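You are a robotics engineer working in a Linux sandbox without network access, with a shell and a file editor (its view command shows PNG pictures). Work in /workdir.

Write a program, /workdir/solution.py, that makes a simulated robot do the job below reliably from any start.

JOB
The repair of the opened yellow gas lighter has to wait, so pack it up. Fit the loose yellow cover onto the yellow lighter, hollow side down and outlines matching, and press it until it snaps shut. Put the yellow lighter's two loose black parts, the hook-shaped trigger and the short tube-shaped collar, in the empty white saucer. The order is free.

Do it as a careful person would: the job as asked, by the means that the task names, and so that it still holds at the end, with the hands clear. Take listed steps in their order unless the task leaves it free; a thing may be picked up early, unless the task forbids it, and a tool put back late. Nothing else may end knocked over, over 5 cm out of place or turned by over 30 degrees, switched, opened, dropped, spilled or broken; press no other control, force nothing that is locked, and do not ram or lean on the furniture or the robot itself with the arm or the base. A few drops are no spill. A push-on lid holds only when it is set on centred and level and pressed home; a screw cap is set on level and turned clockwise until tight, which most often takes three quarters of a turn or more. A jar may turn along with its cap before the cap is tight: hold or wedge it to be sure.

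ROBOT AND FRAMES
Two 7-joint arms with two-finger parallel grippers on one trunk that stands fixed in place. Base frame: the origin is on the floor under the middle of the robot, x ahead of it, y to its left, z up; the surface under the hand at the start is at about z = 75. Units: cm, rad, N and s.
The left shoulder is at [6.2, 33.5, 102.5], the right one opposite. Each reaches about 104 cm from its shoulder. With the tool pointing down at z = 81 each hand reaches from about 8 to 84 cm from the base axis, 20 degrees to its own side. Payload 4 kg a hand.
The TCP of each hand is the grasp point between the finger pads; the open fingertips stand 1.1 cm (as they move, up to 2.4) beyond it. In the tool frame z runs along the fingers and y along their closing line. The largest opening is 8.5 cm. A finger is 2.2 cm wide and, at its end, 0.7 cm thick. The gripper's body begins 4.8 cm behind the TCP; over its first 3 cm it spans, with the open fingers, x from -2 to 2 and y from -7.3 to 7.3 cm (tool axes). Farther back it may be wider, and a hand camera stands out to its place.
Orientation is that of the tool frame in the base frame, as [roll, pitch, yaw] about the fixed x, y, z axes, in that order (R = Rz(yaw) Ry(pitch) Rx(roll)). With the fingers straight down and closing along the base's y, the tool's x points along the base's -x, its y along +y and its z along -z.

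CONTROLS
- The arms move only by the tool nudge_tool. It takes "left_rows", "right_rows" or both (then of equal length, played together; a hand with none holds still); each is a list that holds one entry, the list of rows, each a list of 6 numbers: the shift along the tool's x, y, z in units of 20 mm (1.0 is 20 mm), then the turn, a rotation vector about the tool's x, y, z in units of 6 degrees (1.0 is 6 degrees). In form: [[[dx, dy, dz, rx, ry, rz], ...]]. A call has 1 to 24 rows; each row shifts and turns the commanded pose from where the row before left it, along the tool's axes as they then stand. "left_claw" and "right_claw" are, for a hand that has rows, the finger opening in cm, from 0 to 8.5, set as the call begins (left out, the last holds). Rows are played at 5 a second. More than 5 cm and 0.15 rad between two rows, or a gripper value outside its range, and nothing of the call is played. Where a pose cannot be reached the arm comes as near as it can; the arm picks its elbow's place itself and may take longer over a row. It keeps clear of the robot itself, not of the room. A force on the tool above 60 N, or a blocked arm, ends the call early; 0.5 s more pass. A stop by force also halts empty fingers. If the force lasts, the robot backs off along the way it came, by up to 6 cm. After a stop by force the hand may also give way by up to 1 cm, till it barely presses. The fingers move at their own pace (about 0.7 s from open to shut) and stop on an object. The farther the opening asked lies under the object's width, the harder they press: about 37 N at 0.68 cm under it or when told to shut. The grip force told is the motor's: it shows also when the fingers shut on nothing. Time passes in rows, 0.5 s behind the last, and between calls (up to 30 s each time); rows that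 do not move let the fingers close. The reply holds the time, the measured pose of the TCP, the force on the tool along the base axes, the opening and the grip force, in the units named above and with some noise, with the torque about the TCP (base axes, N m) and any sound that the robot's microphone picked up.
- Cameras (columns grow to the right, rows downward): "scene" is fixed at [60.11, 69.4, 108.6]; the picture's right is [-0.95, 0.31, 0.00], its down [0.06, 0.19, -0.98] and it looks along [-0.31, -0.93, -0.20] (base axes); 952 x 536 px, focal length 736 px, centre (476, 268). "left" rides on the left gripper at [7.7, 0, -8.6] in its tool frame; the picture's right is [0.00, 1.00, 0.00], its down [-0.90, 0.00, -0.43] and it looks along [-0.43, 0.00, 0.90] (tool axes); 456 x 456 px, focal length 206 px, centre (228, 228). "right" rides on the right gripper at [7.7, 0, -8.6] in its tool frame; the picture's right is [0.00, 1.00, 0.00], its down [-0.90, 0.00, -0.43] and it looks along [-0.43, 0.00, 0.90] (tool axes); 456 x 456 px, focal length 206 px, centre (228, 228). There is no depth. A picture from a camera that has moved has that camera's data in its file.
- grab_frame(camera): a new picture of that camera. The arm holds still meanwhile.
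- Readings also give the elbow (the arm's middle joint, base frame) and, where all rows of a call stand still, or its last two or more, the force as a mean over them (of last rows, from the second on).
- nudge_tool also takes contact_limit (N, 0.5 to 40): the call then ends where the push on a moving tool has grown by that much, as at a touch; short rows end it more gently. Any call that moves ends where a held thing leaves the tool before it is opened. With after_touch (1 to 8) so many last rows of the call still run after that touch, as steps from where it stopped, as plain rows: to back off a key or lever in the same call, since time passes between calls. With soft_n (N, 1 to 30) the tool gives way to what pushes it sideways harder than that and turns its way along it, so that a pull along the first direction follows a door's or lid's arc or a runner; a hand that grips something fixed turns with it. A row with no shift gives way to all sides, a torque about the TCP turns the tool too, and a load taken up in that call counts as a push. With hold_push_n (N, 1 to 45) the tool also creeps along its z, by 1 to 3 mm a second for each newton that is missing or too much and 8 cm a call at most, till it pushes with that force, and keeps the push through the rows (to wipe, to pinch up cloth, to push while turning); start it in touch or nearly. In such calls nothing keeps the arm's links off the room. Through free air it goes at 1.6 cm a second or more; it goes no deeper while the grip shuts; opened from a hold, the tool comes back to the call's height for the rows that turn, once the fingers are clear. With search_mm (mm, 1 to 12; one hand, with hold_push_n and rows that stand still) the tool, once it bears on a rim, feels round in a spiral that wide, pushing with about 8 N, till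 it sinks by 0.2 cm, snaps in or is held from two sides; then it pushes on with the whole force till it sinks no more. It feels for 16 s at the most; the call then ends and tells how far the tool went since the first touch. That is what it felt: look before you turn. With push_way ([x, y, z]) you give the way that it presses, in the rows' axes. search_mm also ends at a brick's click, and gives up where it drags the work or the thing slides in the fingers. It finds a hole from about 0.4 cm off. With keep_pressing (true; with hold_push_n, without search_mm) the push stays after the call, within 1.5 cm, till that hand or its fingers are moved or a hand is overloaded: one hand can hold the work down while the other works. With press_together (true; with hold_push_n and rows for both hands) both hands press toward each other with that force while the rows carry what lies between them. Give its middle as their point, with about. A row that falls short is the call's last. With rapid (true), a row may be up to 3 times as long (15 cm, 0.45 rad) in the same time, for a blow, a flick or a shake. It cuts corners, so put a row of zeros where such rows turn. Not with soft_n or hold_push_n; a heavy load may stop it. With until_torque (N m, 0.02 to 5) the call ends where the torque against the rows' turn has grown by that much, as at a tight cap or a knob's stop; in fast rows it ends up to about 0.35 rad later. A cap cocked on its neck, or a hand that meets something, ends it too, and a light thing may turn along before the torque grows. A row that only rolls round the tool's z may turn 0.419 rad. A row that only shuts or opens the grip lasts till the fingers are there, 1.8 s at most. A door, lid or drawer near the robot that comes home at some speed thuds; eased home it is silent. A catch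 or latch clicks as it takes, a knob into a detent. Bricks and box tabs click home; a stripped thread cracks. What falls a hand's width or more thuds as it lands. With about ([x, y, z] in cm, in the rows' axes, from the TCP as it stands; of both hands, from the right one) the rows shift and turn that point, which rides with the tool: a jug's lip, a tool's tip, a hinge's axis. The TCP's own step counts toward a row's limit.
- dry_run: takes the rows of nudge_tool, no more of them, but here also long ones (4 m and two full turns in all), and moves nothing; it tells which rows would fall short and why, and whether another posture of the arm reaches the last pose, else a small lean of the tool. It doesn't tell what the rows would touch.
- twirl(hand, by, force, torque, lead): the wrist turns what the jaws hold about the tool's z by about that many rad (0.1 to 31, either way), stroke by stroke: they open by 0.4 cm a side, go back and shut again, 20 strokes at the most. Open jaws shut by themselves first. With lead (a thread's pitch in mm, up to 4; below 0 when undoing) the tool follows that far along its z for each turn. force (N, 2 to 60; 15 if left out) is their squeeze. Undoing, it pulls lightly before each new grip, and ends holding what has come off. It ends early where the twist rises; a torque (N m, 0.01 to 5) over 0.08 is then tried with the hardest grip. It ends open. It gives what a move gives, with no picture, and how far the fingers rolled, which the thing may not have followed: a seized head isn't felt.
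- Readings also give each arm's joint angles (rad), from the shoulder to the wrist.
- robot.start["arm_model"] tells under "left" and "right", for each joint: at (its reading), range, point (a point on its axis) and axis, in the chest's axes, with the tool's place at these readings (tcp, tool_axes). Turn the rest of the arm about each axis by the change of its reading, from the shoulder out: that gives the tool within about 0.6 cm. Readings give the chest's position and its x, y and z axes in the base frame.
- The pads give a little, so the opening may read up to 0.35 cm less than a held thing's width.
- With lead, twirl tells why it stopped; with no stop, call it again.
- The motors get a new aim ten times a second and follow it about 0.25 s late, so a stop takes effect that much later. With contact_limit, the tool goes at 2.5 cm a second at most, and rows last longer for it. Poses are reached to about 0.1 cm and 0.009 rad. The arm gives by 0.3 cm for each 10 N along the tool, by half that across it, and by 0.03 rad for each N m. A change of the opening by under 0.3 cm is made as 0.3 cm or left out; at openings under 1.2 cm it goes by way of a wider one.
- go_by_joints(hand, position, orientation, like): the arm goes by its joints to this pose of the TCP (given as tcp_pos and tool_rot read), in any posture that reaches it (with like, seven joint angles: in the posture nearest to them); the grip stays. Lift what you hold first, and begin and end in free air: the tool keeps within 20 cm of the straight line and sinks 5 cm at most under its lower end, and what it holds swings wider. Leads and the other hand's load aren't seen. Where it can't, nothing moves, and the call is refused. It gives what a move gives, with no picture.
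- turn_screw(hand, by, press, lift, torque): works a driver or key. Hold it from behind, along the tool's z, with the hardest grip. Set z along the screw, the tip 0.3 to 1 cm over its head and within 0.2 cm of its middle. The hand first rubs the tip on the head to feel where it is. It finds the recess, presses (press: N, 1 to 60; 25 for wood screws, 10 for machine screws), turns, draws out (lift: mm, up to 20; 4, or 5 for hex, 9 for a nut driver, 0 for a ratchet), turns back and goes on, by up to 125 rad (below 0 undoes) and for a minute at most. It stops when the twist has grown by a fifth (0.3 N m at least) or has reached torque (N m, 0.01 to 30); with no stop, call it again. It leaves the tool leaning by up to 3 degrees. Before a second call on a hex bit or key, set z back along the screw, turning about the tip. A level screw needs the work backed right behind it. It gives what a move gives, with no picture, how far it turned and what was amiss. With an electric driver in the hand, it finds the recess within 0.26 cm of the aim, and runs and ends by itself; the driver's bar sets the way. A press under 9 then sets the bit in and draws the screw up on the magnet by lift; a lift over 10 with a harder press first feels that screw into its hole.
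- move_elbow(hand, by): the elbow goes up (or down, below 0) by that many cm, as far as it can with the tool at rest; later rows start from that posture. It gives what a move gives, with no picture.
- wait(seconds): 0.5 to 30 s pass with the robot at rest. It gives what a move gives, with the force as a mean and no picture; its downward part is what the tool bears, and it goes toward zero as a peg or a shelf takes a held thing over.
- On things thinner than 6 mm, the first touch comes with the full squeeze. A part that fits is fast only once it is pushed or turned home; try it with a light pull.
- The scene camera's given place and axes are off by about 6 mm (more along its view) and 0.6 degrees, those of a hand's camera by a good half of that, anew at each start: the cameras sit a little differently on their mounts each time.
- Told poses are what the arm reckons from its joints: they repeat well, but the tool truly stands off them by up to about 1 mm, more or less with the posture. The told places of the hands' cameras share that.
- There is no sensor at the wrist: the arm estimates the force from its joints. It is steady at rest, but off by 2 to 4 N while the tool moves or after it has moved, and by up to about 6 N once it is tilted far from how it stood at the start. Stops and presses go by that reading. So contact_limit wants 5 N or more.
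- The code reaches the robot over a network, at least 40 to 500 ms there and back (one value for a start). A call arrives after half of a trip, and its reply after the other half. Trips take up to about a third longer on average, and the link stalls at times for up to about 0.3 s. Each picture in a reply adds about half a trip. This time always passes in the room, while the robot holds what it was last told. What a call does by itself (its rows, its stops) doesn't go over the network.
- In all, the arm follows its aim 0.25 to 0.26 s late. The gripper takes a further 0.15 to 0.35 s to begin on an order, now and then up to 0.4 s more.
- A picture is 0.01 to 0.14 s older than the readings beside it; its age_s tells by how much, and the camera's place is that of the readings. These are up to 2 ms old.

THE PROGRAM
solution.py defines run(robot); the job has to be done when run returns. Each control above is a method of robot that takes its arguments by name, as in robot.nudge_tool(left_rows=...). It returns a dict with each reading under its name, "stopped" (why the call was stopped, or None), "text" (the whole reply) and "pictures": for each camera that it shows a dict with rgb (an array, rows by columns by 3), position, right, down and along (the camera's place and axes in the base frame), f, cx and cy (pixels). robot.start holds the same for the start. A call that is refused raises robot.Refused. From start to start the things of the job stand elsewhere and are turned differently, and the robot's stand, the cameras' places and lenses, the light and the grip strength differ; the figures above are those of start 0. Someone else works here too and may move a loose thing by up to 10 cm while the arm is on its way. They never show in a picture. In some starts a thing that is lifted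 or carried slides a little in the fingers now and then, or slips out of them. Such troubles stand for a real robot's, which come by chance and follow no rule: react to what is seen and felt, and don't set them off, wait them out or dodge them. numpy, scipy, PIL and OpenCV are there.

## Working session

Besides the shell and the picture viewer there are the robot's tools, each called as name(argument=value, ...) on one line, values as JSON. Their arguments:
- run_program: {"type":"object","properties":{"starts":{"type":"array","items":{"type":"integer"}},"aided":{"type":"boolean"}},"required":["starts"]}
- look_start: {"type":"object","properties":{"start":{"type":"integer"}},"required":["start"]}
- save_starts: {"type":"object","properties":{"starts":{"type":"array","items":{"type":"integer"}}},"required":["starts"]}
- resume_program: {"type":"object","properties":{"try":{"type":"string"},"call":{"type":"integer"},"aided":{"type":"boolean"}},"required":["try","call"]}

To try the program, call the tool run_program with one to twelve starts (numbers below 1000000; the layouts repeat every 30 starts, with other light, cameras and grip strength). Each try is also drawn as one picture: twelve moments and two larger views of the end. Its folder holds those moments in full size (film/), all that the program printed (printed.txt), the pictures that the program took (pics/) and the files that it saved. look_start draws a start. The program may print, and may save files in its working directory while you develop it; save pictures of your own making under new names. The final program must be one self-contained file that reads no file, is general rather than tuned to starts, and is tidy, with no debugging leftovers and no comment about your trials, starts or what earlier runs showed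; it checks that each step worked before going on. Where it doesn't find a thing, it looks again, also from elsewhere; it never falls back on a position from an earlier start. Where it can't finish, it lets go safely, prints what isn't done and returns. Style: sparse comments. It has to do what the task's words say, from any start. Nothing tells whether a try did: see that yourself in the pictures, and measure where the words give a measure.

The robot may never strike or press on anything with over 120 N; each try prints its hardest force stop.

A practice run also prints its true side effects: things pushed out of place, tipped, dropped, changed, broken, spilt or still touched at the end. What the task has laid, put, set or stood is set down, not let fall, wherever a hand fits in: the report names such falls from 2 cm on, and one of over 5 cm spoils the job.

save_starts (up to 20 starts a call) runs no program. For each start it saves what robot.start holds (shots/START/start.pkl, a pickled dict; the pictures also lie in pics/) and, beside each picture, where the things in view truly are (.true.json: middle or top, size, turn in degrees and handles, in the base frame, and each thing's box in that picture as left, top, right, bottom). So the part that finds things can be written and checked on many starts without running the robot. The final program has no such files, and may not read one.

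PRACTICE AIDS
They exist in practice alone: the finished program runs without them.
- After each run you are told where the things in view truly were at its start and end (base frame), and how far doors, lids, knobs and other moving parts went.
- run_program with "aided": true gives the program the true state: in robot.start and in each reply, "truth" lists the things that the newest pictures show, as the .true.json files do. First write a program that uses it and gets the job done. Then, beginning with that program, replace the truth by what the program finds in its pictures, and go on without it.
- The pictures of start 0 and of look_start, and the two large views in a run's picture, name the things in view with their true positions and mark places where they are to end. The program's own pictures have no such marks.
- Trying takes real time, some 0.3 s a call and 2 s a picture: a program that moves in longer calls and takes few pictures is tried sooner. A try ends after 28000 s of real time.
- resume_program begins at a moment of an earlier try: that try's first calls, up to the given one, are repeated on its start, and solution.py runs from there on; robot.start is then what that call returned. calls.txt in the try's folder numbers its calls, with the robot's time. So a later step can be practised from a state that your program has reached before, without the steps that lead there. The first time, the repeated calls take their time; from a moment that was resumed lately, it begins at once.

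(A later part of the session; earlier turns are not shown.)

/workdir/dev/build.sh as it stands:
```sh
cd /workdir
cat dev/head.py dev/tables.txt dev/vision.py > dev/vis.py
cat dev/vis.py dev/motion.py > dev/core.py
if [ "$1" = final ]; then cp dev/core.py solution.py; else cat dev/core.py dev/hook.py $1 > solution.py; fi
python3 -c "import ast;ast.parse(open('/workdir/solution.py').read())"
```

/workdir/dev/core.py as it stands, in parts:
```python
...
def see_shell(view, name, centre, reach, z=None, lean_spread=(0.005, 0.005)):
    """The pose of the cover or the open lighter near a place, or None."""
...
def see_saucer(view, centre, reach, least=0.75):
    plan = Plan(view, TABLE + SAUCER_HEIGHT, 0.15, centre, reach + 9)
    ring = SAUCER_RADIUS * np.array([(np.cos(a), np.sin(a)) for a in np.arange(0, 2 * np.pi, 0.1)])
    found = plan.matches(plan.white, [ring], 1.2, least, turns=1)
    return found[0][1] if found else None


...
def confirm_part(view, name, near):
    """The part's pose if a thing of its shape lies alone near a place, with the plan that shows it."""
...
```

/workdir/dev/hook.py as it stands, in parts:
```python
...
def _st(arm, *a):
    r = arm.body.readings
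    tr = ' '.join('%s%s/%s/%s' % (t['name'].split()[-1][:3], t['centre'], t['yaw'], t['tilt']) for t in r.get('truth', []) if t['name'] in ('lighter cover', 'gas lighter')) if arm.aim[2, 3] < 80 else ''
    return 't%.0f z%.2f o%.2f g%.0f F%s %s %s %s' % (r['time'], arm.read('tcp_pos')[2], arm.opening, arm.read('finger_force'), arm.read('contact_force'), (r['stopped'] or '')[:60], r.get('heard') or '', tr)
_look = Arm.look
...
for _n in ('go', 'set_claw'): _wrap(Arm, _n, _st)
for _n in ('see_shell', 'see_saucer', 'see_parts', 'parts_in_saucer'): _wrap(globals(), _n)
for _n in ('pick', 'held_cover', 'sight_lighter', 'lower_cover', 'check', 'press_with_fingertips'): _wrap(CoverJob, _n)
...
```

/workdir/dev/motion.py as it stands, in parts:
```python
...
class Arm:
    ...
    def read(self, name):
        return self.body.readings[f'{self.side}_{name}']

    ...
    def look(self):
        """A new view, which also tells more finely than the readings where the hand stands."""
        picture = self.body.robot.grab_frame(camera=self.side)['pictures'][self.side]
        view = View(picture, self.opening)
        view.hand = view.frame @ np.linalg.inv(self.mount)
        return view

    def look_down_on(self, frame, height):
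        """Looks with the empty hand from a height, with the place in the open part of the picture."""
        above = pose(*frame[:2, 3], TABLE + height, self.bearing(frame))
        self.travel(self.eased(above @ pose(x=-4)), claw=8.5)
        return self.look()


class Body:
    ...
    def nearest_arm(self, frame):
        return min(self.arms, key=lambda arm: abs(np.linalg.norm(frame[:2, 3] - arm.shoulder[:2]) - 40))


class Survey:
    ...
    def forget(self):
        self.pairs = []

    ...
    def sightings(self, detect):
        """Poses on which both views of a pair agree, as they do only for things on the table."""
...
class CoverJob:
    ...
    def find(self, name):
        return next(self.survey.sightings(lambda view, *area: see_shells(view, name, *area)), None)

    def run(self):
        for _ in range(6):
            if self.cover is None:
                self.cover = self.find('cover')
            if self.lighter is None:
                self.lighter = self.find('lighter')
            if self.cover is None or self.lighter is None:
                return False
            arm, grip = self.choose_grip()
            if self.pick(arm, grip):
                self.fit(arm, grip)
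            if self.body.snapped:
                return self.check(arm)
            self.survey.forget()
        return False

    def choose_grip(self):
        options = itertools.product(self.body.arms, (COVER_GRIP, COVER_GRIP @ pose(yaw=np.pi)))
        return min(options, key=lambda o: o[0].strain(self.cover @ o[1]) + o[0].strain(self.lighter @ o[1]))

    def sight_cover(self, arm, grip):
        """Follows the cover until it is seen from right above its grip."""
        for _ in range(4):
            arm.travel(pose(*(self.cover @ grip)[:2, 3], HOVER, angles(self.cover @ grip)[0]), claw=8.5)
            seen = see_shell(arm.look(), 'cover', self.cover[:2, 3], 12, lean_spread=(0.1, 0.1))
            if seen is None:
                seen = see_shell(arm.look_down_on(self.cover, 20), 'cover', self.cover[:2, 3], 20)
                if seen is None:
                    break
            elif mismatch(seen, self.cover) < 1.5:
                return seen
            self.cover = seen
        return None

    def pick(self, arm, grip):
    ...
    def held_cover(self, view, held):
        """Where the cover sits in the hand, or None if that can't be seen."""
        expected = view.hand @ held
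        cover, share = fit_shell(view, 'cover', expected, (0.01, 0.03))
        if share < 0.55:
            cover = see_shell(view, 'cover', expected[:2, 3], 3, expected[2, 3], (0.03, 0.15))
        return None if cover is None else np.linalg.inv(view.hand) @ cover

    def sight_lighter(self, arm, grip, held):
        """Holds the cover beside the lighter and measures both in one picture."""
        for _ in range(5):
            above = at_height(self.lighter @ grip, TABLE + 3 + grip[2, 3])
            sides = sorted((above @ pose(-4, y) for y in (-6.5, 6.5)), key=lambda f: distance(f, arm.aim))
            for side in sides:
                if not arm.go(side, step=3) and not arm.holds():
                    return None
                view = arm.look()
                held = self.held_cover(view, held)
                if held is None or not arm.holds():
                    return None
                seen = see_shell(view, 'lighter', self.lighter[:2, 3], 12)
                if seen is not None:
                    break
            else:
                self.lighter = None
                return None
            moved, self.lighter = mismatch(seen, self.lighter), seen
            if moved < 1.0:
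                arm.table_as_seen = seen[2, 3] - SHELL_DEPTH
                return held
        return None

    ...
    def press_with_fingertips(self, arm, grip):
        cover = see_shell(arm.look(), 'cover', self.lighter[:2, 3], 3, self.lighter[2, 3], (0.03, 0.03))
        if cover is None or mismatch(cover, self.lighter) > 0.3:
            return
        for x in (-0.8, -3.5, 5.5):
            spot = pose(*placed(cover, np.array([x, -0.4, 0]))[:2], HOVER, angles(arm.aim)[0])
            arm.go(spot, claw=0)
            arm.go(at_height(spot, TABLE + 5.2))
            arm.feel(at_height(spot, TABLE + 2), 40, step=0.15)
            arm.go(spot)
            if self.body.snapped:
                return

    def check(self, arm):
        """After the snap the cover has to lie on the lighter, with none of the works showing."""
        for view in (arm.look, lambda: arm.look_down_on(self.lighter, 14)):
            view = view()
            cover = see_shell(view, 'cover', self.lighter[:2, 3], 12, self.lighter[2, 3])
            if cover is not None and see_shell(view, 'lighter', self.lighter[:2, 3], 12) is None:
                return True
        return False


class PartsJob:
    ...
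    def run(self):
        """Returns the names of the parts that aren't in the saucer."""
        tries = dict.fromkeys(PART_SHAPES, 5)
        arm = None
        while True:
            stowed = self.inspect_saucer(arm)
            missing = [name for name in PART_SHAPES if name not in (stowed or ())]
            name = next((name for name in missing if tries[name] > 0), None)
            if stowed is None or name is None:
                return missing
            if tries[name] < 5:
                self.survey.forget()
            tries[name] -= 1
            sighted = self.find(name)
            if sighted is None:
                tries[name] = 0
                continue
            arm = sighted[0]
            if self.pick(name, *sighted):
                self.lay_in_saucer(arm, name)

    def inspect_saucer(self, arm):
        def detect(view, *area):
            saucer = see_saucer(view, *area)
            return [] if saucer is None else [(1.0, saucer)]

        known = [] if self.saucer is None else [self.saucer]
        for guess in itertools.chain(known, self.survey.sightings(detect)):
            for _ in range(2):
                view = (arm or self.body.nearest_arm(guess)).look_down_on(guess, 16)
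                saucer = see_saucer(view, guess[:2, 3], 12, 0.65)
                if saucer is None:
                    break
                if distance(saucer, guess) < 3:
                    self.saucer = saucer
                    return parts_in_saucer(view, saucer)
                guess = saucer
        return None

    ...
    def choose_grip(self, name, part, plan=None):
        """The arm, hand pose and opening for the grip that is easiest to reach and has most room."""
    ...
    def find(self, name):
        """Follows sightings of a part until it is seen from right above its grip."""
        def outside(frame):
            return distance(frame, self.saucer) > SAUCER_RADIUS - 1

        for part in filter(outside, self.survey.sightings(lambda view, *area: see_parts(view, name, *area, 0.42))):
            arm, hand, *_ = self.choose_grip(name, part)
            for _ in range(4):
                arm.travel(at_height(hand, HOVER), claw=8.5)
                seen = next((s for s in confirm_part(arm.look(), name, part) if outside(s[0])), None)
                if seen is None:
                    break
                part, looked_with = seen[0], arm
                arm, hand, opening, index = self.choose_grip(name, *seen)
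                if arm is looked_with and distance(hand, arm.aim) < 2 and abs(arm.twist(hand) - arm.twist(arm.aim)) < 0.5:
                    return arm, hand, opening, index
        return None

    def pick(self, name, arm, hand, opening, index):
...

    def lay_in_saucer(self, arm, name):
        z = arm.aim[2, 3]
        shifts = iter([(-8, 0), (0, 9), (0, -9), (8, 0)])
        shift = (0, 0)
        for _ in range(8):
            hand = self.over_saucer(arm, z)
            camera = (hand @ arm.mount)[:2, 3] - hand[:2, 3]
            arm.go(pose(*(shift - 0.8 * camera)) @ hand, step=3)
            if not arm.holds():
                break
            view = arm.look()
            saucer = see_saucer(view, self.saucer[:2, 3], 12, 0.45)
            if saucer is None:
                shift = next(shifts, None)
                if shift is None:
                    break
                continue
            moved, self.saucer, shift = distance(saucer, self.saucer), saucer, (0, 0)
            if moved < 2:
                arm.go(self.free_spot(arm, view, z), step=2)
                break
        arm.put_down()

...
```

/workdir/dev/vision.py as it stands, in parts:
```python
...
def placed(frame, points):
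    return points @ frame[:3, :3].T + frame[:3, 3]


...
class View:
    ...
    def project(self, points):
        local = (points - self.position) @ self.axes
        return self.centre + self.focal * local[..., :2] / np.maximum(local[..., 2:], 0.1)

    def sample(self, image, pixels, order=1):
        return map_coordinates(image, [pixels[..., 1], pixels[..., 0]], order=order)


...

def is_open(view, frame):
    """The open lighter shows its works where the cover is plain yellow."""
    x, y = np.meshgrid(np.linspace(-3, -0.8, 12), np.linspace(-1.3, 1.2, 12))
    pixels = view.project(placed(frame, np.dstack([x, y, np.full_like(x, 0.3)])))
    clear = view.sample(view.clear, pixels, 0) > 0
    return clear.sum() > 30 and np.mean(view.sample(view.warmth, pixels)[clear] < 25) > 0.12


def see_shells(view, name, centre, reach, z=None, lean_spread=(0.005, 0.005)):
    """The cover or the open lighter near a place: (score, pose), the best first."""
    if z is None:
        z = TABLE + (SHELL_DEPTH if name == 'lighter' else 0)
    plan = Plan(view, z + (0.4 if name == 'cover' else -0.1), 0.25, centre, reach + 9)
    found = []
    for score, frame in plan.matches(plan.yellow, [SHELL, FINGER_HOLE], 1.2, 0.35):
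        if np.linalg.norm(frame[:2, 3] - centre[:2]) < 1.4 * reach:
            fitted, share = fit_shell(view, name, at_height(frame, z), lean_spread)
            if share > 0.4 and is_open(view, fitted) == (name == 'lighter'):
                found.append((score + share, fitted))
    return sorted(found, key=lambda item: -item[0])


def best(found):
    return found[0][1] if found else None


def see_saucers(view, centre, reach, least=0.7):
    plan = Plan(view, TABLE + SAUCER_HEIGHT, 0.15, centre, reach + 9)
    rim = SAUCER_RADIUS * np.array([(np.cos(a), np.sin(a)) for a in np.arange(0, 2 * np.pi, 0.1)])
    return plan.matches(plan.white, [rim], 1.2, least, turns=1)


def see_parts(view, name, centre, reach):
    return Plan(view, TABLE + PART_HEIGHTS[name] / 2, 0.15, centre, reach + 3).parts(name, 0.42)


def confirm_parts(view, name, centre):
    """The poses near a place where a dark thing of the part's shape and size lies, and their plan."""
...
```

```bash
cd /workdir; python3 - <<'E'
s=open('dev/vision.py').read()
old=s[s.index("def is_open("):s.index("def see_shells(")]
new='''def is_open(view, frame):
    """The open lighter shows its black igniter where the cover is yellow, or white with glare."""
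    x, y = np.meshgrid(np.linspace(-1.8, -0.4, 8), np.linspace(0.4, 1.0, 6))
    pixels = view.project(placed(frame, np.dstack([x, y, np.full_like(x, 0.3)])))
    red, warmth = (np.median(view.sample(image, pixels)) for image in (view.rgb[..., 0], view.warmth))
    return view.sample(view.clear, pixels, 0).mean() > 0.5 and red < 235 and warmth < min(40, 0.55 * red)


'''
s=s.replace(old,new)
open('dev/vision.py','w').write(s)

s=open('dev/motion.py').read()
s=s.replace("""        return next(self.survey.sightings(lambda view, *area: see_shells(view, name, *area)), None)
""","""        for guess in self.survey.sightings(lambda view, *area: see_shells(view, name, *area)):
            seen = self.look_closer(self.body.nearest_arm(guess), name, guess)
            if seen is not None:
                return seen
        return None

    def look_closer(self, arm, name, guess):
        return best(see_shells(arm.look_down_on(guess, 16), name, guess[:2, 3], 16, lean_spread=(0.03, 0.03)))
""")
s=s.replace("""            if self.cover is None:
                self.cover = self.find('cover')
            if self.lighter is None:
                self.lighter = self.find('lighter')
""","""            if self.lighter is None:
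                self.lighter = self.find('lighter')
            if self.cover is None:
                self.cover = self.find('cover')
""")
s=s.replace("seen = see_shell(arm.look(), 'cover', self.cover[:2, 3], 12, lean_spread=(0.1, 0.1))","seen = best(see_shells(arm.look(), 'cover', self.cover[:2, 3], 12, lean_spread=(0.1, 0.1)))")
s=s.replace("seen = see_shell(arm.look_down_on(self.cover, 20), 'cover', self.cover[:2, 3], 20)","seen = self.look_closer(arm, 'cover', self.cover)")
s=s.replace("cover = see_shell(view, 'cover', expected[:2, 3], 3, expected[2, 3], (0.03, 0.15))","cover = best(see_shells(view, 'cover', expected[:2, 3], 3, expected[2, 3], (0.03, 0.15)))")
s=s.replace("seen = see_shell(view, 'lighter', self.lighter[:2, 3], 12)","seen = best(see_shells(view, 'lighter', self.lighter[:2, 3], 12))")
s=s.replace("cover = see_shell(arm.look(), 'cover', self.lighter[:2, 3], 3, self.lighter[2, 3], (0.03, 0.03))","cover = best(see_shells(arm.look(), 'cover', self.lighter[:2, 3], 3, self.lighter[2, 3], (0.03, 0.03)))")
s=s.replace("""            cover = see_shell(view, 'cover', self.lighter[:2, 3], 12, self.lighter[2, 3])
            if cover is not None and see_shell(view, 'lighter', self.lighter[:2, 3], 12) is None:
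""","""            place = self.lighter[:2, 3], 12, self.lighter[2, 3]
            if see_shells(view, 'cover', *place) and not see_shells(view, 'lighter', *place):
""")
s=s.replace("""        def detect(view, *area):
            saucer = see_saucer(view, *area)
            return [] if saucer is None else [(1.0, saucer)]

""","").replace("self.survey.sightings(detect)","self.survey.sightings(see_saucers)")
s=s.replace("saucer = see_saucer(view, guess[:2, 3], 12, 0.65)","saucer = best(see_saucers(view, guess[:2, 3], 12, 0.65))")
s=s.replace("saucer = see_saucer(view, self.saucer[:2, 3], 12, 0.45)","saucer = best(see_saucers(view, self.saucer[:2, 3], 12, 0.45))")
s=s.replace("see_parts(view, name, *area, 0.42)","see_parts(view, name, *area)")
s=s.replace("""                seen = next((s for s in confirm_part(arm.look(), name, part) if outside(s[0])), None)
                if seen is None:
                    break
                part, looked_with = seen[0], arm
                arm, hand, opening, index = self.choose_grip(name, *seen)
""","""                seen, plan = confirm_parts(arm.look(), name, part[:2, 3])
                if not any(map(outside, seen)):
                    seen, plan = confirm_parts(arm.look_down_on(part, 15), name, part[:2, 3])
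                part, looked_with = next(filter(outside, seen), None), arm
                if part is None:
                    break
                arm, hand, opening, index = self.choose_grip(name, part, plan)
""")
s=s.replace("""            if self.pick(name, *sighted):
                self.lay_in_saucer(arm, name)
""","""            if self.pick(name, *sighted):
                self.lay_in_saucer(arm)
            self.survey.forget()
""").replace("""            if tries[name] < 5:
                self.survey.forget()
""","").replace("def lay_in_saucer(self, arm, name):","def lay_in_saucer(self, arm):")
open('dev/motion.py','w').write(s)

s=open('dev/hook.py').read()
s=s.replace("('see_shell', 'see_saucer', 'see_parts', 'parts_in_saucer')","('see_shells', 'see_saucers', 'see_parts', 'confirm_parts', 'parts_in_saucer')")
s=s.replace("(r['stopped'] or '')[:60]","(r['stopped'] or '').split('): ')[-1][:32]")
open('dev/hook.py','w').write(s)
E
cat > dev/sum.py <<'E'
import sys,re,glob
for d in sorted(glob.glob(f'/workdir/runs/{sys.argv[1]}_start*'),key=lambda p:int(p.split('start')[-1])):
    out=[]; L=open(d+'/trace.txt').read().split('\n'); seat=None; prev=None
    for i,l in enumerate(L):
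        res=l.split('->')[-1].strip()
        if l.startswith('pick'):
            w=l.split(); out.append(('C' if w[2] in('left','right') else w[2][:2])+('L' if 'left' in l else 'R')+('f' if 'y180.0' in l and w[2] in('left','right') else '')+('' if res=='True' else '!MISS'))
        if l.startswith('sight_lighter') and res=='None': out.append('!nosight')
        if l.startswith('go') and "'step': '0.40'" in l: seat=float(l.split('<')[1].split()[2])-0.9
        if l.startswith('held_cover') and seat: 
            a=re.findall(r'<([^>]*)>',l); g=lambda s:[float(x) for x in s.replace('y','').replace('l','').replace(',',' ').split()]
            if len(a)==2: out.append('dh(%.2f,%.2f,%.2f)'%tuple(y-x for x,y in list(zip(g(a[0]),g(a[1])))[:3]))
        if l.startswith('go') and "'step': '0.08'" in l: out.append('gap%.2f'%(float(re.search(r' z([\d.]+) ',res).group(1))-seat))
        if l.startswith('lower_cover'):
            seat=None
            if res!='True': out.append('!noseat')
        if l.startswith('go') and re.search(r"'contact_limit': '[1-4]\d'",l): out.append('p'+re.search(r"'contact_limit': '(\d+)'",l).group(1))
        if l.startswith(('go','set_claw')) and ' snap' in res: out.append('SNAP')
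        if l.startswith('go') and 'left the tool' in res: out.append('!SLIP')
        elif l.startswith('go') and res.startswith('False') and 'contact_limit' not in l: out.append('!short')
        if l.startswith('check') and res!='True': out.append('!check')
        if l.startswith('parts_in_saucer'): out.append('['+''.join(sorted(x[0] for x in re.findall(r"'(\w+)'",res)))+']')
        if l.startswith('confirm_parts') and res.startswith('(()'): out.append('x')
    print(d.split('start')[-1],' '.join(out),'pics',sum(l.startswith('look') for l in L))
E
sh dev/build.sh
```

```text
(no output)
```

run_program(starts=[0,1,2,3,5,6,7,8], aided=true)

```text
start 0: the program ran to its end; ended at 202 s after 96 calls; force stops 0; side effects: none; picture: runs/010_start0/film.png
truly, at the start (base frame, cm): gas lighter middle [38.1, -4.5, 75.7], turned 0.0 degrees; lighter trigger middle [35.8, -18.5, 75.4], turned -128.0 degrees; parts saucer middle [38.7, -46.5, 76.0], turned -93.0 degrees; lighter collar middle [69.0, -16.6, 75.9], turned -174.0 degrees; ignition wire middle [35.5, -4.2, 76.1]; yellow lighter igniter button middle [32.7, -3.9, 75.9], slid to -0.0 (shut 0.0, open 0.4); gas hose middle [34.8, -4.5, 75.6]; lighter cover middle [37.5, 8.7, 75.5], turned -90.0 degrees; can cap middle [75.0, -58.0, 91.1], turned 110.0 degrees; nozzle insulator middle [58.7, -10.5, 75.4], turned -62.0 degrees; candle snuffer middle [53.6, -66.6, 76.6], turned -78.0 degrees; lace mat middle [65.0, -5.0, 75.0], its own corners [[52.6, 12.3, 75.0], [52.6, -22.3, 75.0], [77.4, -22.3, 75.0], [77.4, 12.3, 75.0]], 100% lying open; butane can middle [75.0, -58.0, 82.8], turned 110.0 degrees; tape roll middle [62.2, 19.5, 76.3], turned -70.0 degrees; small screwdriver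 middle [62.5, -15.7, 75.8], turned 51.0 degrees; sponge middle [63.0, -71.0, 76.6]
truly, at the end (base frame, cm): gas lighter middle [38.2, -4.6, 75.7], turned 0.0 degrees; lighter trigger middle [37.4, -48.5, 76.0], turned -123.0 degrees; parts saucer middle [38.5, -46.7, 76.0], turned -92.0 degrees; lighter collar middle [39.2, -45.5, 76.4], turned 158.0 degrees; pliers middle [54.8, 41.3, 75.8], turned -22.0 degrees; tweezers middle [55.5, 32.6, 75.4], turned -8.0 degrees; tweezer arm middle [55.0, 33.1, 75.4], turned to -0.0 degrees (shut 0.0, open 4.0); candle snuffer middle [53.6, -66.6, 76.6], turned -78.0 degrees
truly, parts that move: yellow lighter igniter button slides from 0 (shut) to 4 (open) mm: -0 at the start, -0 to -0 on the way, -0 at the end; tweezer arm turns from 0 (shut) to 4 (open) degrees: -0 at the start, -0 to -0 on the way, -0 at the end; yellow lighter flame lever turns from -14 (shut) to 14 (open) degrees: 0 at the start, 0 to 0 on the way, 0 at the end; yellow lighter gas lever slides from 0 (shut) to 4 (open) mm: -0 at the start, -0 to -0 on the way, -0 at the end
pictures 25

start 1: the program ran to its end; ended at 183 s after 96 calls; force stops 0; side effects: none; picture: runs/010_start1/film.png
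truly, at the start (base frame, cm): gas lighter middle [43.1, 0.5, 75.7], turned 0.0 degrees; lighter trigger middle [36.4, -16.8, 75.4], turned 41.0 degrees; parts saucer middle [39.4, -34.7, 76.0], turned 80.0 degrees; lighter collar middle [74.0, -11.6, 75.9], turned -174.0 degrees; yellow lighter gas lever middle [36.6, 0.1, 76.1], slid to -0.0 (shut 0.0, open 0.4); yellow lighter igniter button middle [37.7, 1.1, 75.9], slid to -0.0 (shut 0.0, open 0.4); ignition wire middle [40.5, 0.8, 76.1]; yellow lighter flame lever middle [35.7, -1.2, 75.9], turned to 0.0 degrees (shut -14.0, open 14.0); gas hose middle [39.8, 0.5, 75.6]; lighter cover middle [42.5, 13.7, 75.5], turned -90.0 degrees; small screwdriver middle [67.5, -10.7, 75.8], turned 51.0 degrees; nozzle insulator middle [63.7, -5.5, 75.4], turned -62.0 degrees; can cap middle [80.0, -53.0, 91.1], turned 110.0 degrees; lace mat middle [70.0, 0.0, 75.0], its own corners [[57.6, 17.3, 75.0], [57.6, -17.4, 75.0], [82.4, -17.4, 75.0], [82.4, 17.3, 75.0]], 100% lying open
truly, at the end (base frame, cm): gas lighter middle [43.1, 0.4, 75.7], turned -1.0 degrees; lighter trigger middle [39.0, -36.6, 76.0], turned 76.0 degrees; parts saucer middle [39.3, -35.0, 76.0], turned 81.0 degrees; lighter collar middle [39.3, -33.3, 76.4], turned 177.0 degrees; pliers middle [59.8, 46.2, 75.8], turned -22.0 degrees; tweezers middle [60.5, 37.6, 75.4], turned -8.0 degrees; tweezer arm middle [60.0, 38.1, 75.4], turned to -0.0 degrees (shut 0.0, open 4.0); candle snuffer middle [58.6, -61.7, 76.6], turned -78.0 degrees
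truly, parts that move: yellow lighter gas lever slides from 0 (shut) to 4 (open) mm: -0 at the start, -0 to -0 on the way, -0 at the end; yellow lighter igniter button slides from 0 (shut) to 4 (open) mm: -0 at the start, -0 to -0 on the way, -0 at the end; yellow lighter flame lever turns from -14 (shut) to 14 (open) degrees: 0 at the start, 0 to 0 on the way, 0 at the end; tweezer arm turns from 0 (shut) to 4 (open) degrees: -0 at the start, -0 to -0 on the way, -0 at the end
pictures 25

start 2: the program ran to its end; ended at 333 s after 199 calls; force stops 0; side effects: none; picture: runs/010_start2/film.png
truly, at the start (base frame, cm): gas lighter middle [38.1, 5.5, 75.7], turned 0.0 degrees; lighter trigger middle [24.5, -11.2, 75.4], turned -25.0 degrees; parts saucer middle [39.4, -30.6, 76.0], turned -164.0 degrees; lighter collar middle [69.0, -6.6, 75.9], turned -174.0 degrees; lighter cover middle [37.5, 18.7, 75.5], turned -90.0 degrees; tape roll middle [62.2, 29.5, 76.3], turned -70.0 degrees; lace mat middle [65.0, 5.0, 75.0], its own corners [[52.6, 22.3, 75.0], [52.6, -12.4, 75.0], [77.4, -12.4, 75.0], [77.4, 22.3, 75.0]], 100% lying open; nozzle insulator middle [58.7, -0.5, 75.4], turned -62.0 degrees; ignition wire middle [35.5, 5.8, 76.1]; gas hose middle [34.8, 5.5, 75.6]; yellow lighter igniter button middle [32.7, 6.1, 75.9], slid to -0.0 (shut 0.0, open 0.4); yellow lighter gas lever middle [31.6, 5.1, 76.1], slid to -0.0 (shut 0.0, open 0.4); yellow lighter flame lever middle [30.7, 3.8, 75.9], turned to 0.0 degrees (shut -14.0, open 14.0); small screwdriver middle [62.5, -5.7, 75.8], turned 51.0 degrees; case screw middle [71.6, 0.4, 75.2], turned -117.0 degrees; spare slide catch middle [76.0, 7.4, 75.3], turned 16.0 degrees
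truly, at the end (base frame, cm): gas lighter middle [38.1, 5.3, 75.7], turned -1.0 degrees; lighter trigger middle [39.3, -32.1, 76.0], turned -96.0 degrees; parts saucer middle [39.4, -30.6, 76.0], turned -164.0 degrees; lighter collar middle [39.4, -28.5, 76.4], turned -172.0 degrees; pliers middle [54.8, 51.2, 75.8], turned -22.0 degrees; tweezers middle [55.5, 42.6, 75.4], turned -8.0 degrees; tweezer arm middle [55.0, 43.1, 75.4], turned to -0.0 degrees (shut 0.0, open 4.0); candle snuffer middle [53.6, -56.7, 76.6], turned -78.0 degrees; tape roll middle [62.2, 29.5, 76.3], turned -70.0 degrees; can cap middle [75.0, -48.0, 91.1], turned 110.0 degrees
truly, parts that move: yellow lighter igniter button slides from 0 (shut) to 4 (open) mm: -0 at the start, -0 to -0 on the way, -0 at the end; yellow lighter gas lever slides from 0 (shut) to 4 (open) mm: -0 at the start, -0 to -0 on the way, -0 at the end; yellow lighter flame lever turns from -14 (shut) to 14 (open) degrees: 0 at the start, 0 to 0 on the way, 0 at the end; tweezer arm turns from 0 (shut) to 4 (open) degrees: -0 at the start, -0 to -0 on the way, -0 at the end
pictures 61

start 3: the program ran to its end; ended at 222 s after 122 calls; force stops 0; side effects: none; picture: runs/010_start3/film.png
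truly, at the start (base frame, cm): gas lighter middle [43.1, 15.5, 75.7], turned 0.0 degrees; lighter trigger middle [34.4, 21.7, 75.4], turned 14.0 degrees; parts saucer middle [36.4, -1.2, 76.0], turned 59.0 degrees; lighter collar middle [74.0, 3.4, 75.9], turned -174.0 degrees; lighter cover middle [42.5, 28.7, 75.5], turned -90.0 degrees; tape roll middle [67.2, 39.5, 76.3], turned -70.0 degrees; tweezers middle [60.5, 52.6, 75.4], turned -8.0 degrees; tweezer arm middle [60.0, 53.1, 75.4], turned to -0.0 degrees (shut 0.0, open 4.0); tape strip middle [71.6, 45.4, 75.3], turned -82.0 degrees; ignition wire middle [40.5, 15.8, 76.1]; tape strip middle [71.4, 47.2, 75.3], turned -82.0 degrees; tape strip middle [71.1, 49.0, 75.3], turned -82.0 degrees; gas hose middle [39.8, 15.5, 75.6]; yellow lighter igniter button middle [37.7, 16.1, 75.9], slid to -0.0 (shut 0.0, open 0.4); pliers middle [59.8, 61.2, 75.8], turned -22.0 degrees; tape tile middle [73.5, 47.5, 75.1], turned -82.0 degrees
truly, at the end (base frame, cm): gas lighter middle [43.2, 15.3, 75.7], turned 0.0 degrees; lighter trigger middle [35.3, -2.0, 76.0], turned 30.0 degrees; parts saucer middle [36.4, -1.2, 76.0], turned 59.0 degrees; lighter collar middle [37.6, -0.3, 76.3], turned 132.0 degrees; candle snuffer middle [58.6, -46.7, 76.6], turned -78.0 degrees; tweezers middle [60.5, 52.6, 75.4], turned -8.0 degrees; tweezer arm middle [60.0, 53.1, 75.4], turned to -0.0 degrees (shut 0.0, open 4.0); pliers middle [59.8, 61.2, 75.8], turned -22.0 degrees; lighter cover middle [37.6, 15.4, 76.4], turned 0.0 degrees; ignition wire middle [40.6, 15.6, 76.1]; tape roll middle [67.2, 39.5, 76.3], turned -70.0 degrees
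truly, parts that move: tweezer arm turns from 0 (shut) to 4 (open) degrees: -0 at the start, -0 to -0 on the way, -0 at the end; yellow lighter igniter button slides from 0 (shut) to 4 (open) mm: -0 at the start, -0 to -0 on the way, -0 at the end; yellow lighter gas lever slides from 0 (shut) to 4 (open) mm: -0 at the start, -0 to -0 on the way, -0 at the end; yellow lighter flame lever turns from -14 (shut) to 14 (open) degrees: 0 at the start, 0 to 0 on the way, 0 at the end
pictures 33

start 5: the program ran to its end; ended at 267 s after 156 calls; force stops 0; side effects: none; picture: runs/010_start5/film.png
truly, at the start (base frame, cm): gas lighter middle [43.1, 5.5, 75.7], turned 0.0 degrees; lighter trigger middle [39.4, -7.7, 75.4], turned 110.0 degrees; parts saucer middle [40.0, -40.4, 76.0], turned 164.0 degrees; lighter collar middle [74.0, -6.6, 75.9], turned -174.0 degrees; lighter cover middle [42.5, 18.7, 75.5], turned -90.0 degrees; ignition wire middle [40.5, 5.8, 76.1]; gas hose middle [39.8, 5.5, 75.6]; yellow lighter igniter button middle [37.7, 6.1, 75.9], slid to -0.0 (shut 0.0, open 0.4); yellow lighter gas lever middle [36.6, 5.1, 76.1], slid to -0.0 (shut 0.0, open 0.4); yellow lighter flame lever middle [35.7, 3.8, 75.9], turned to 0.0 degrees (shut -14.0, open 14.0); tape roll middle [67.2, 29.5, 76.3], turned -70.0 degrees; lace mat middle [70.0, 5.0, 75.0], its own corners [[57.6, 22.3, 75.0], [57.6, -12.4, 75.0], [82.4, -12.4, 75.0], [82.4, 22.3, 75.0]], 100% lying open; small screwdriver middle [67.5, -5.7, 75.8], turned 51.0 degrees; tweezers middle [60.5, 42.6, 75.4], turned -8.0 degrees; tweezer arm middle [60.0, 43.1, 75.4], turned to -0.0 degrees (shut 0.0, open 4.0); spare slide catch middle [81.0, 7.4, 75.3],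 turned 16.0 degrees
truly, at the end (base frame, cm): gas lighter middle [43.0, 4.7, 75.7], turned -2.0 degrees; lighter trigger middle [39.6, -42.6, 76.0], turned 67.0 degrees; parts saucer middle [39.9, -40.8, 76.0], turned 164.0 degrees; lighter collar middle [40.2, -40.2, 76.3], turned 170.0 degrees; pliers middle [59.8, 51.2, 75.8], turned -22.0 degrees; tweezers middle [60.5, 42.6, 75.4], turned -8.0 degrees; candle snuffer middle [58.6, -56.7, 76.6], turned -78.0 degrees; tweezer arm middle [60.0, 43.1, 75.4], turned to -0.0 degrees (shut 0.0, open 4.0)
truly, parts that move: yellow lighter igniter button slides from 0 (shut) to 4 (open) mm: -0 at the start, -0 to -0 on the way, -0 at the end; yellow lighter gas lever slides from 0 (shut) to 4 (open) mm: -0 at the start, -0 to -0 on the way, -0 at the end; yellow lighter flame lever turns from -14 (shut) to 14 (open) degrees: 0 at the start, 0 to 0 on the way, 0 at the end; tweezer arm turns from 0 (shut) to 4 (open) degrees: -0 at the start, -0 to -0 on the way, -0 at the end
pictures 40

start 6: the program ran to its end; ended at 584 s after 283 calls; force stops 0; side effects: none; picture: runs/010_start6/film.png
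truly, at the start (base frame, cm): gas lighter middle [41.3, 9.2, 75.7], turned 13.0 degrees; lighter trigger middle [44.7, -1.7, 75.4], turned -108.0 degrees; parts saucer middle [40.2, -14.5, 76.0], turned -11.0 degrees; lighter collar middle [74.0, -1.6, 75.9], turned -174.0 degrees; lighter cover middle [42.5, 23.7, 75.5], turned -90.0 degrees; ignition wire middle [38.7, 8.9, 76.1]; gas hose middle [38.0, 8.4, 75.6]; spare screw middle [66.5, 26.4, 75.2], turned -133.0 degrees; yellow lighter gas lever middle [35.0, 7.4, 76.1], slid to -0.0 (shut 0.0, open 0.4); yellow lighter flame lever middle [34.4, 5.9, 75.9], turned to 0.0 degrees (shut -14.0, open 14.0); tape roll middle [67.2, 34.5, 76.3], turned -70.0 degrees; small screwdriver middle [67.5, -0.7, 75.8], turned 51.0 degrees; nozzle insulator middle [63.7, 4.5, 75.4], turned -62.0 degrees; lace mat middle [70.0, 10.0, 75.0], its own corners [[57.6, 27.3, 75.0], [57.6, -7.4, 75.0], [82.4, -7.4, 75.0], [82.4, 27.3, 75.0]], 100% lying open; tweezers middle [60.5, 47.6, 75.4], turned -8.0 degrees; tweezer arm middle [60.0, 48.1, 75.4], turned to -0.0 degrees (shut 0.0, open 4.0)
truly, at the end (base frame, cm): gas lighter middle [41.3, 9.1, 75.7], turned 13.0 degrees; lighter trigger middle [40.5, -16.2, 76.0], turned -72.0 degrees; parts saucer middle [40.2, -14.6, 76.0], turned -10.0 degrees; lighter collar middle [38.9, -13.1, 76.4], turned -152.0 degrees; candle snuffer middle [58.6, -51.7, 76.6], turned -78.0 degrees; tweezers middle [60.5, 47.6, 75.4], turned -8.0 degrees; tweezer arm middle [60.0, 48.1, 75.4], turned to -0.0 degrees (shut 0.0, open 4.0)
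truly, parts that move: yellow lighter gas lever slides from 0 (shut) to 4 (open) mm: -0 at the start, -0 to -0 on the way, -0 at the end; yellow lighter flame lever turns from -14 (shut) to 14 (open) degrees: 0 at the start, 0 to 0 on the way, 0 at the end; tweezer arm turns from 0 (shut) to 4 (open) degrees: -0 at the start, -0 to -0 on the way, -0 at the end; yellow lighter igniter button slides from 0 (shut) to 4 (open) mm: -0 at the start, -0 to -0 on the way, -0 at the end
Not done: the cover isn't snapped onto the lighter.
Not done: the trigger isn't in the saucer.
pictures 83

start 7: the program ran to its end; ended at 252 s after 136 calls; force stops 0; side effects: none; picture: runs/010_start7/film.png
truly, at the start (base frame, cm): gas lighter middle [45.1, -8.4, 75.7], turned 50.0 degrees; lighter trigger middle [34.9, 13.0, 75.4], turned -163.0 degrees; parts saucer middle [49.0, -35.0, 76.0], turned 93.0 degrees; lighter collar middle [74.0, -6.6, 75.9], turned -174.0 degrees; lighter cover middle [42.5, 18.7, 75.5], turned -90.0 degrees; yellow lighter flame lever middle [41.6, -15.2, 75.9], turned to 0.0 degrees (shut -14.0, open 14.0); yellow lighter gas lever middle [41.2, -13.7, 76.1], slid to -0.0 (shut 0.0, open 0.4); yellow lighter igniter button middle [41.1, -12.1, 75.9], slid to -0.0 (shut 0.0, open 0.4); gas hose middle [43.0, -11.0, 75.6]; ignition wire middle [43.2, -10.2, 76.1]; tape roll middle [67.2, 29.5, 76.3], turned -70.0 degrees; nozzle insulator middle [63.7, -0.5, 75.4], turned -62.0 degrees; lace mat middle [70.0, 5.0, 75.0], its own corners [[57.6, 22.3, 75.0], [57.6, -12.4, 75.0], [82.4, -12.4, 75.0], [82.4, 22.3, 75.0]], 100% lying open; tweezers middle [60.5, 42.6, 75.4], turned -8.0 degrees; small screwdriver middle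 [67.5, -5.7, 75.8], turned 51.0 degrees; tweezer arm middle [60.0, 43.1, 75.4], turned to -0.0 degrees (shut 0.0, open 4.0)
truly, at the end (base frame, cm): gas lighter middle [45.0, -8.6, 75.7], turned 50.0 degrees; lighter trigger middle [48.3, -37.6, 76.0], turned 89.0 degrees; parts saucer middle [49.0, -35.0, 76.0], turned 93.0 degrees; lighter collar middle [48.7, -33.7, 76.4], turned 179.0 degrees; pliers middle [59.8, 51.2, 75.8], turned -22.0 degrees; tweezers middle [60.5, 42.6, 75.4], turned -8.0 degrees; candle snuffer middle [58.6, -56.7, 76.6], turned -78.0 degrees; tweezer arm middle [60.0, 43.1, 75.4], turned to -0.0 degrees (shut 0.0, open 4.0); lighter cover middle [41.4, -12.9, 76.4], turned 50.0 degrees
truly, parts that move: yellow lighter flame lever turns from -14 (shut) to 14 (open) degrees: 0 at the start, 0 to 0 on the way, 0 at the end; yellow lighter gas lever slides from 0 (shut) to 4 (open) mm: -0 at the start, -0 to -0 on the way, -0 at the end; yellow lighter igniter button slides from 0 (shut) to 4 (open) mm: -0 at the start, -0 to -0 on the way, -0 at the end; tweezer arm turns from 0 (shut) to 4 (open) degrees: -0 at the start, -0 to -0 on the way, -0 at the end
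pictures 35

start 8: the program ran to its end; ended at 186 s after 100 calls; force stops 0; side effects: none; picture: runs/010_start8/film.png
truly, at the start (base frame, cm): gas lighter middle [49.0, 1.9, 75.7], turned 45.0 degrees; lighter trigger middle [31.7, -5.4, 75.4], turned 126.0 degrees; parts saucer middle [49.2, -28.7, 76.0], turned 57.0 degrees; lighter collar middle [74.0, -1.6, 75.9], turned -174.0 degrees; lighter cover middle [42.5, 23.7, 75.5], turned -90.0 degrees; tape roll middle [67.2, 34.5, 76.3], turned -70.0 degrees; yellow lighter flame lever middle [44.9, -4.6, 75.9], turned to 0.0 degrees (shut -14.0, open 14.0); yellow lighter gas lever middle [44.6, -3.0, 76.1], slid to -0.0 (shut 0.0, open 0.4); lace mat middle [70.0, 10.0, 75.0], its own corners [[57.6, 27.3, 75.0], [57.6, -7.4, 75.0], [82.4, -7.4, 75.0], [82.4, 27.3, 75.0]], 100% lying open; nozzle insulator middle [63.7, 4.5, 75.4], turned -62.0 degrees; tweezers middle [60.5, 47.6, 75.4], turned -8.0 degrees; tweezer arm middle [60.0, 48.1, 75.4], turned to -0.0 degrees (shut 0.0, open 4.0); yellow lighter igniter button middle [44.7, -1.5, 75.9], slid to -0.0 (shut 0.0, open 0.4); gas hose middle [46.6, -0.5, 75.6]; ignition wire middle [46.9, 0.3, 76.1]; tape tile middle [73.5, 42.5, 75.1], turned -82.0 degrees
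truly, at the end (base frame, cm): gas lighter middle [49.1, 1.9, 75.7], turned 45.0 degrees; lighter trigger middle [49.1, -31.2, 76.0], turned 86.0 degrees; parts saucer middle [49.1, -29.2, 76.0], turned 57.0 degrees; lighter collar middle [48.6, -28.3, 76.4], turned -176.0 degrees; candle snuffer middle [58.6, -51.7, 76.6], turned -78.0 degrees; tweezers middle [60.5, 47.6, 75.4], turned -8.0 degrees; pliers middle [59.8, 56.2, 75.8], turned -22.0 degrees; tweezer arm middle [60.0, 48.1, 75.4], turned to -0.0 degrees (shut 0.0, open 4.0)
truly, parts that move: yellow lighter flame lever turns from -14 (shut) to 14 (open) degrees: 0 at the start, 0 to 0 on the way, 0 at the end; yellow lighter gas lever slides from 0 (shut) to 4 (open) mm: -0 at the start, -0 to -0 on the way, -0 at the end; tweezer arm turns from 0 (shut) to 4 (open) degrees: -0 at the start, -0 to -0 on the way, -0 at the end; yellow lighter igniter button slides from 0 (shut) to 4 (open) mm: -0 at the start, -0 to -0 on the way, -0 at the end
pictures 27
```

```bash
cd /workdir; python3 dev/sum.py 010
```

```text
0 CL dh(-0.05,0.01,-0.04) gap0.15 p22 SNAP [] trR [t] coR [ct] pics 25
1 CL dh(0.02,-0.02,-0.01) gap0.17 p22 SNAP [] trR [t] !short coR [ct] pics 25
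2 CL !SLIP !noseat CL dh(-0.02,-0.01,0.02) gap0.15 p22 SNAP [] trR!MISS [] trR [t] coR [c] [ct] pics 61
3 CL dh(-0.02,0.00,-0.01) gap0.80 !noseat dh(-0.01,-0.01,-0.06) gap0.32 p22 SNAP [] trL [t] coL [ct] pics 33
5 CL !SLIP CL !SLIP !nosight CL !SLIP !noseat CL!MISS CL dh(-0.03,0.00,-0.11) gap0.14 p22 SNAP [] trR [t] coR [ct] pics 40
6 CL !SLIP !nosight CL !SLIP !nosight CL CL !noseat dh(0.00,0.00,-0.03) gap0.15 p22 dh(-0.02,-0.01,-0.10) gap0.38 !noseat dh(0.00,-0.01,-0.04) gap0.37 !noseat !noseat CL !SLIP !noseat CR!MISS [] x x x x x x trR [t] coR [c] [c] pics 83
7 CL !SLIP !nosight CR !SLIP !nosight CR dh(-0.03,0.00,-0.11) gap0.22 p22 SNAP [] trR [t] coR [ct] pics 35
8 CL dh(-0.04,-0.01,-0.13) gap0.18 p22 SNAP [] x trR [t] coR [ct] pics 27
```

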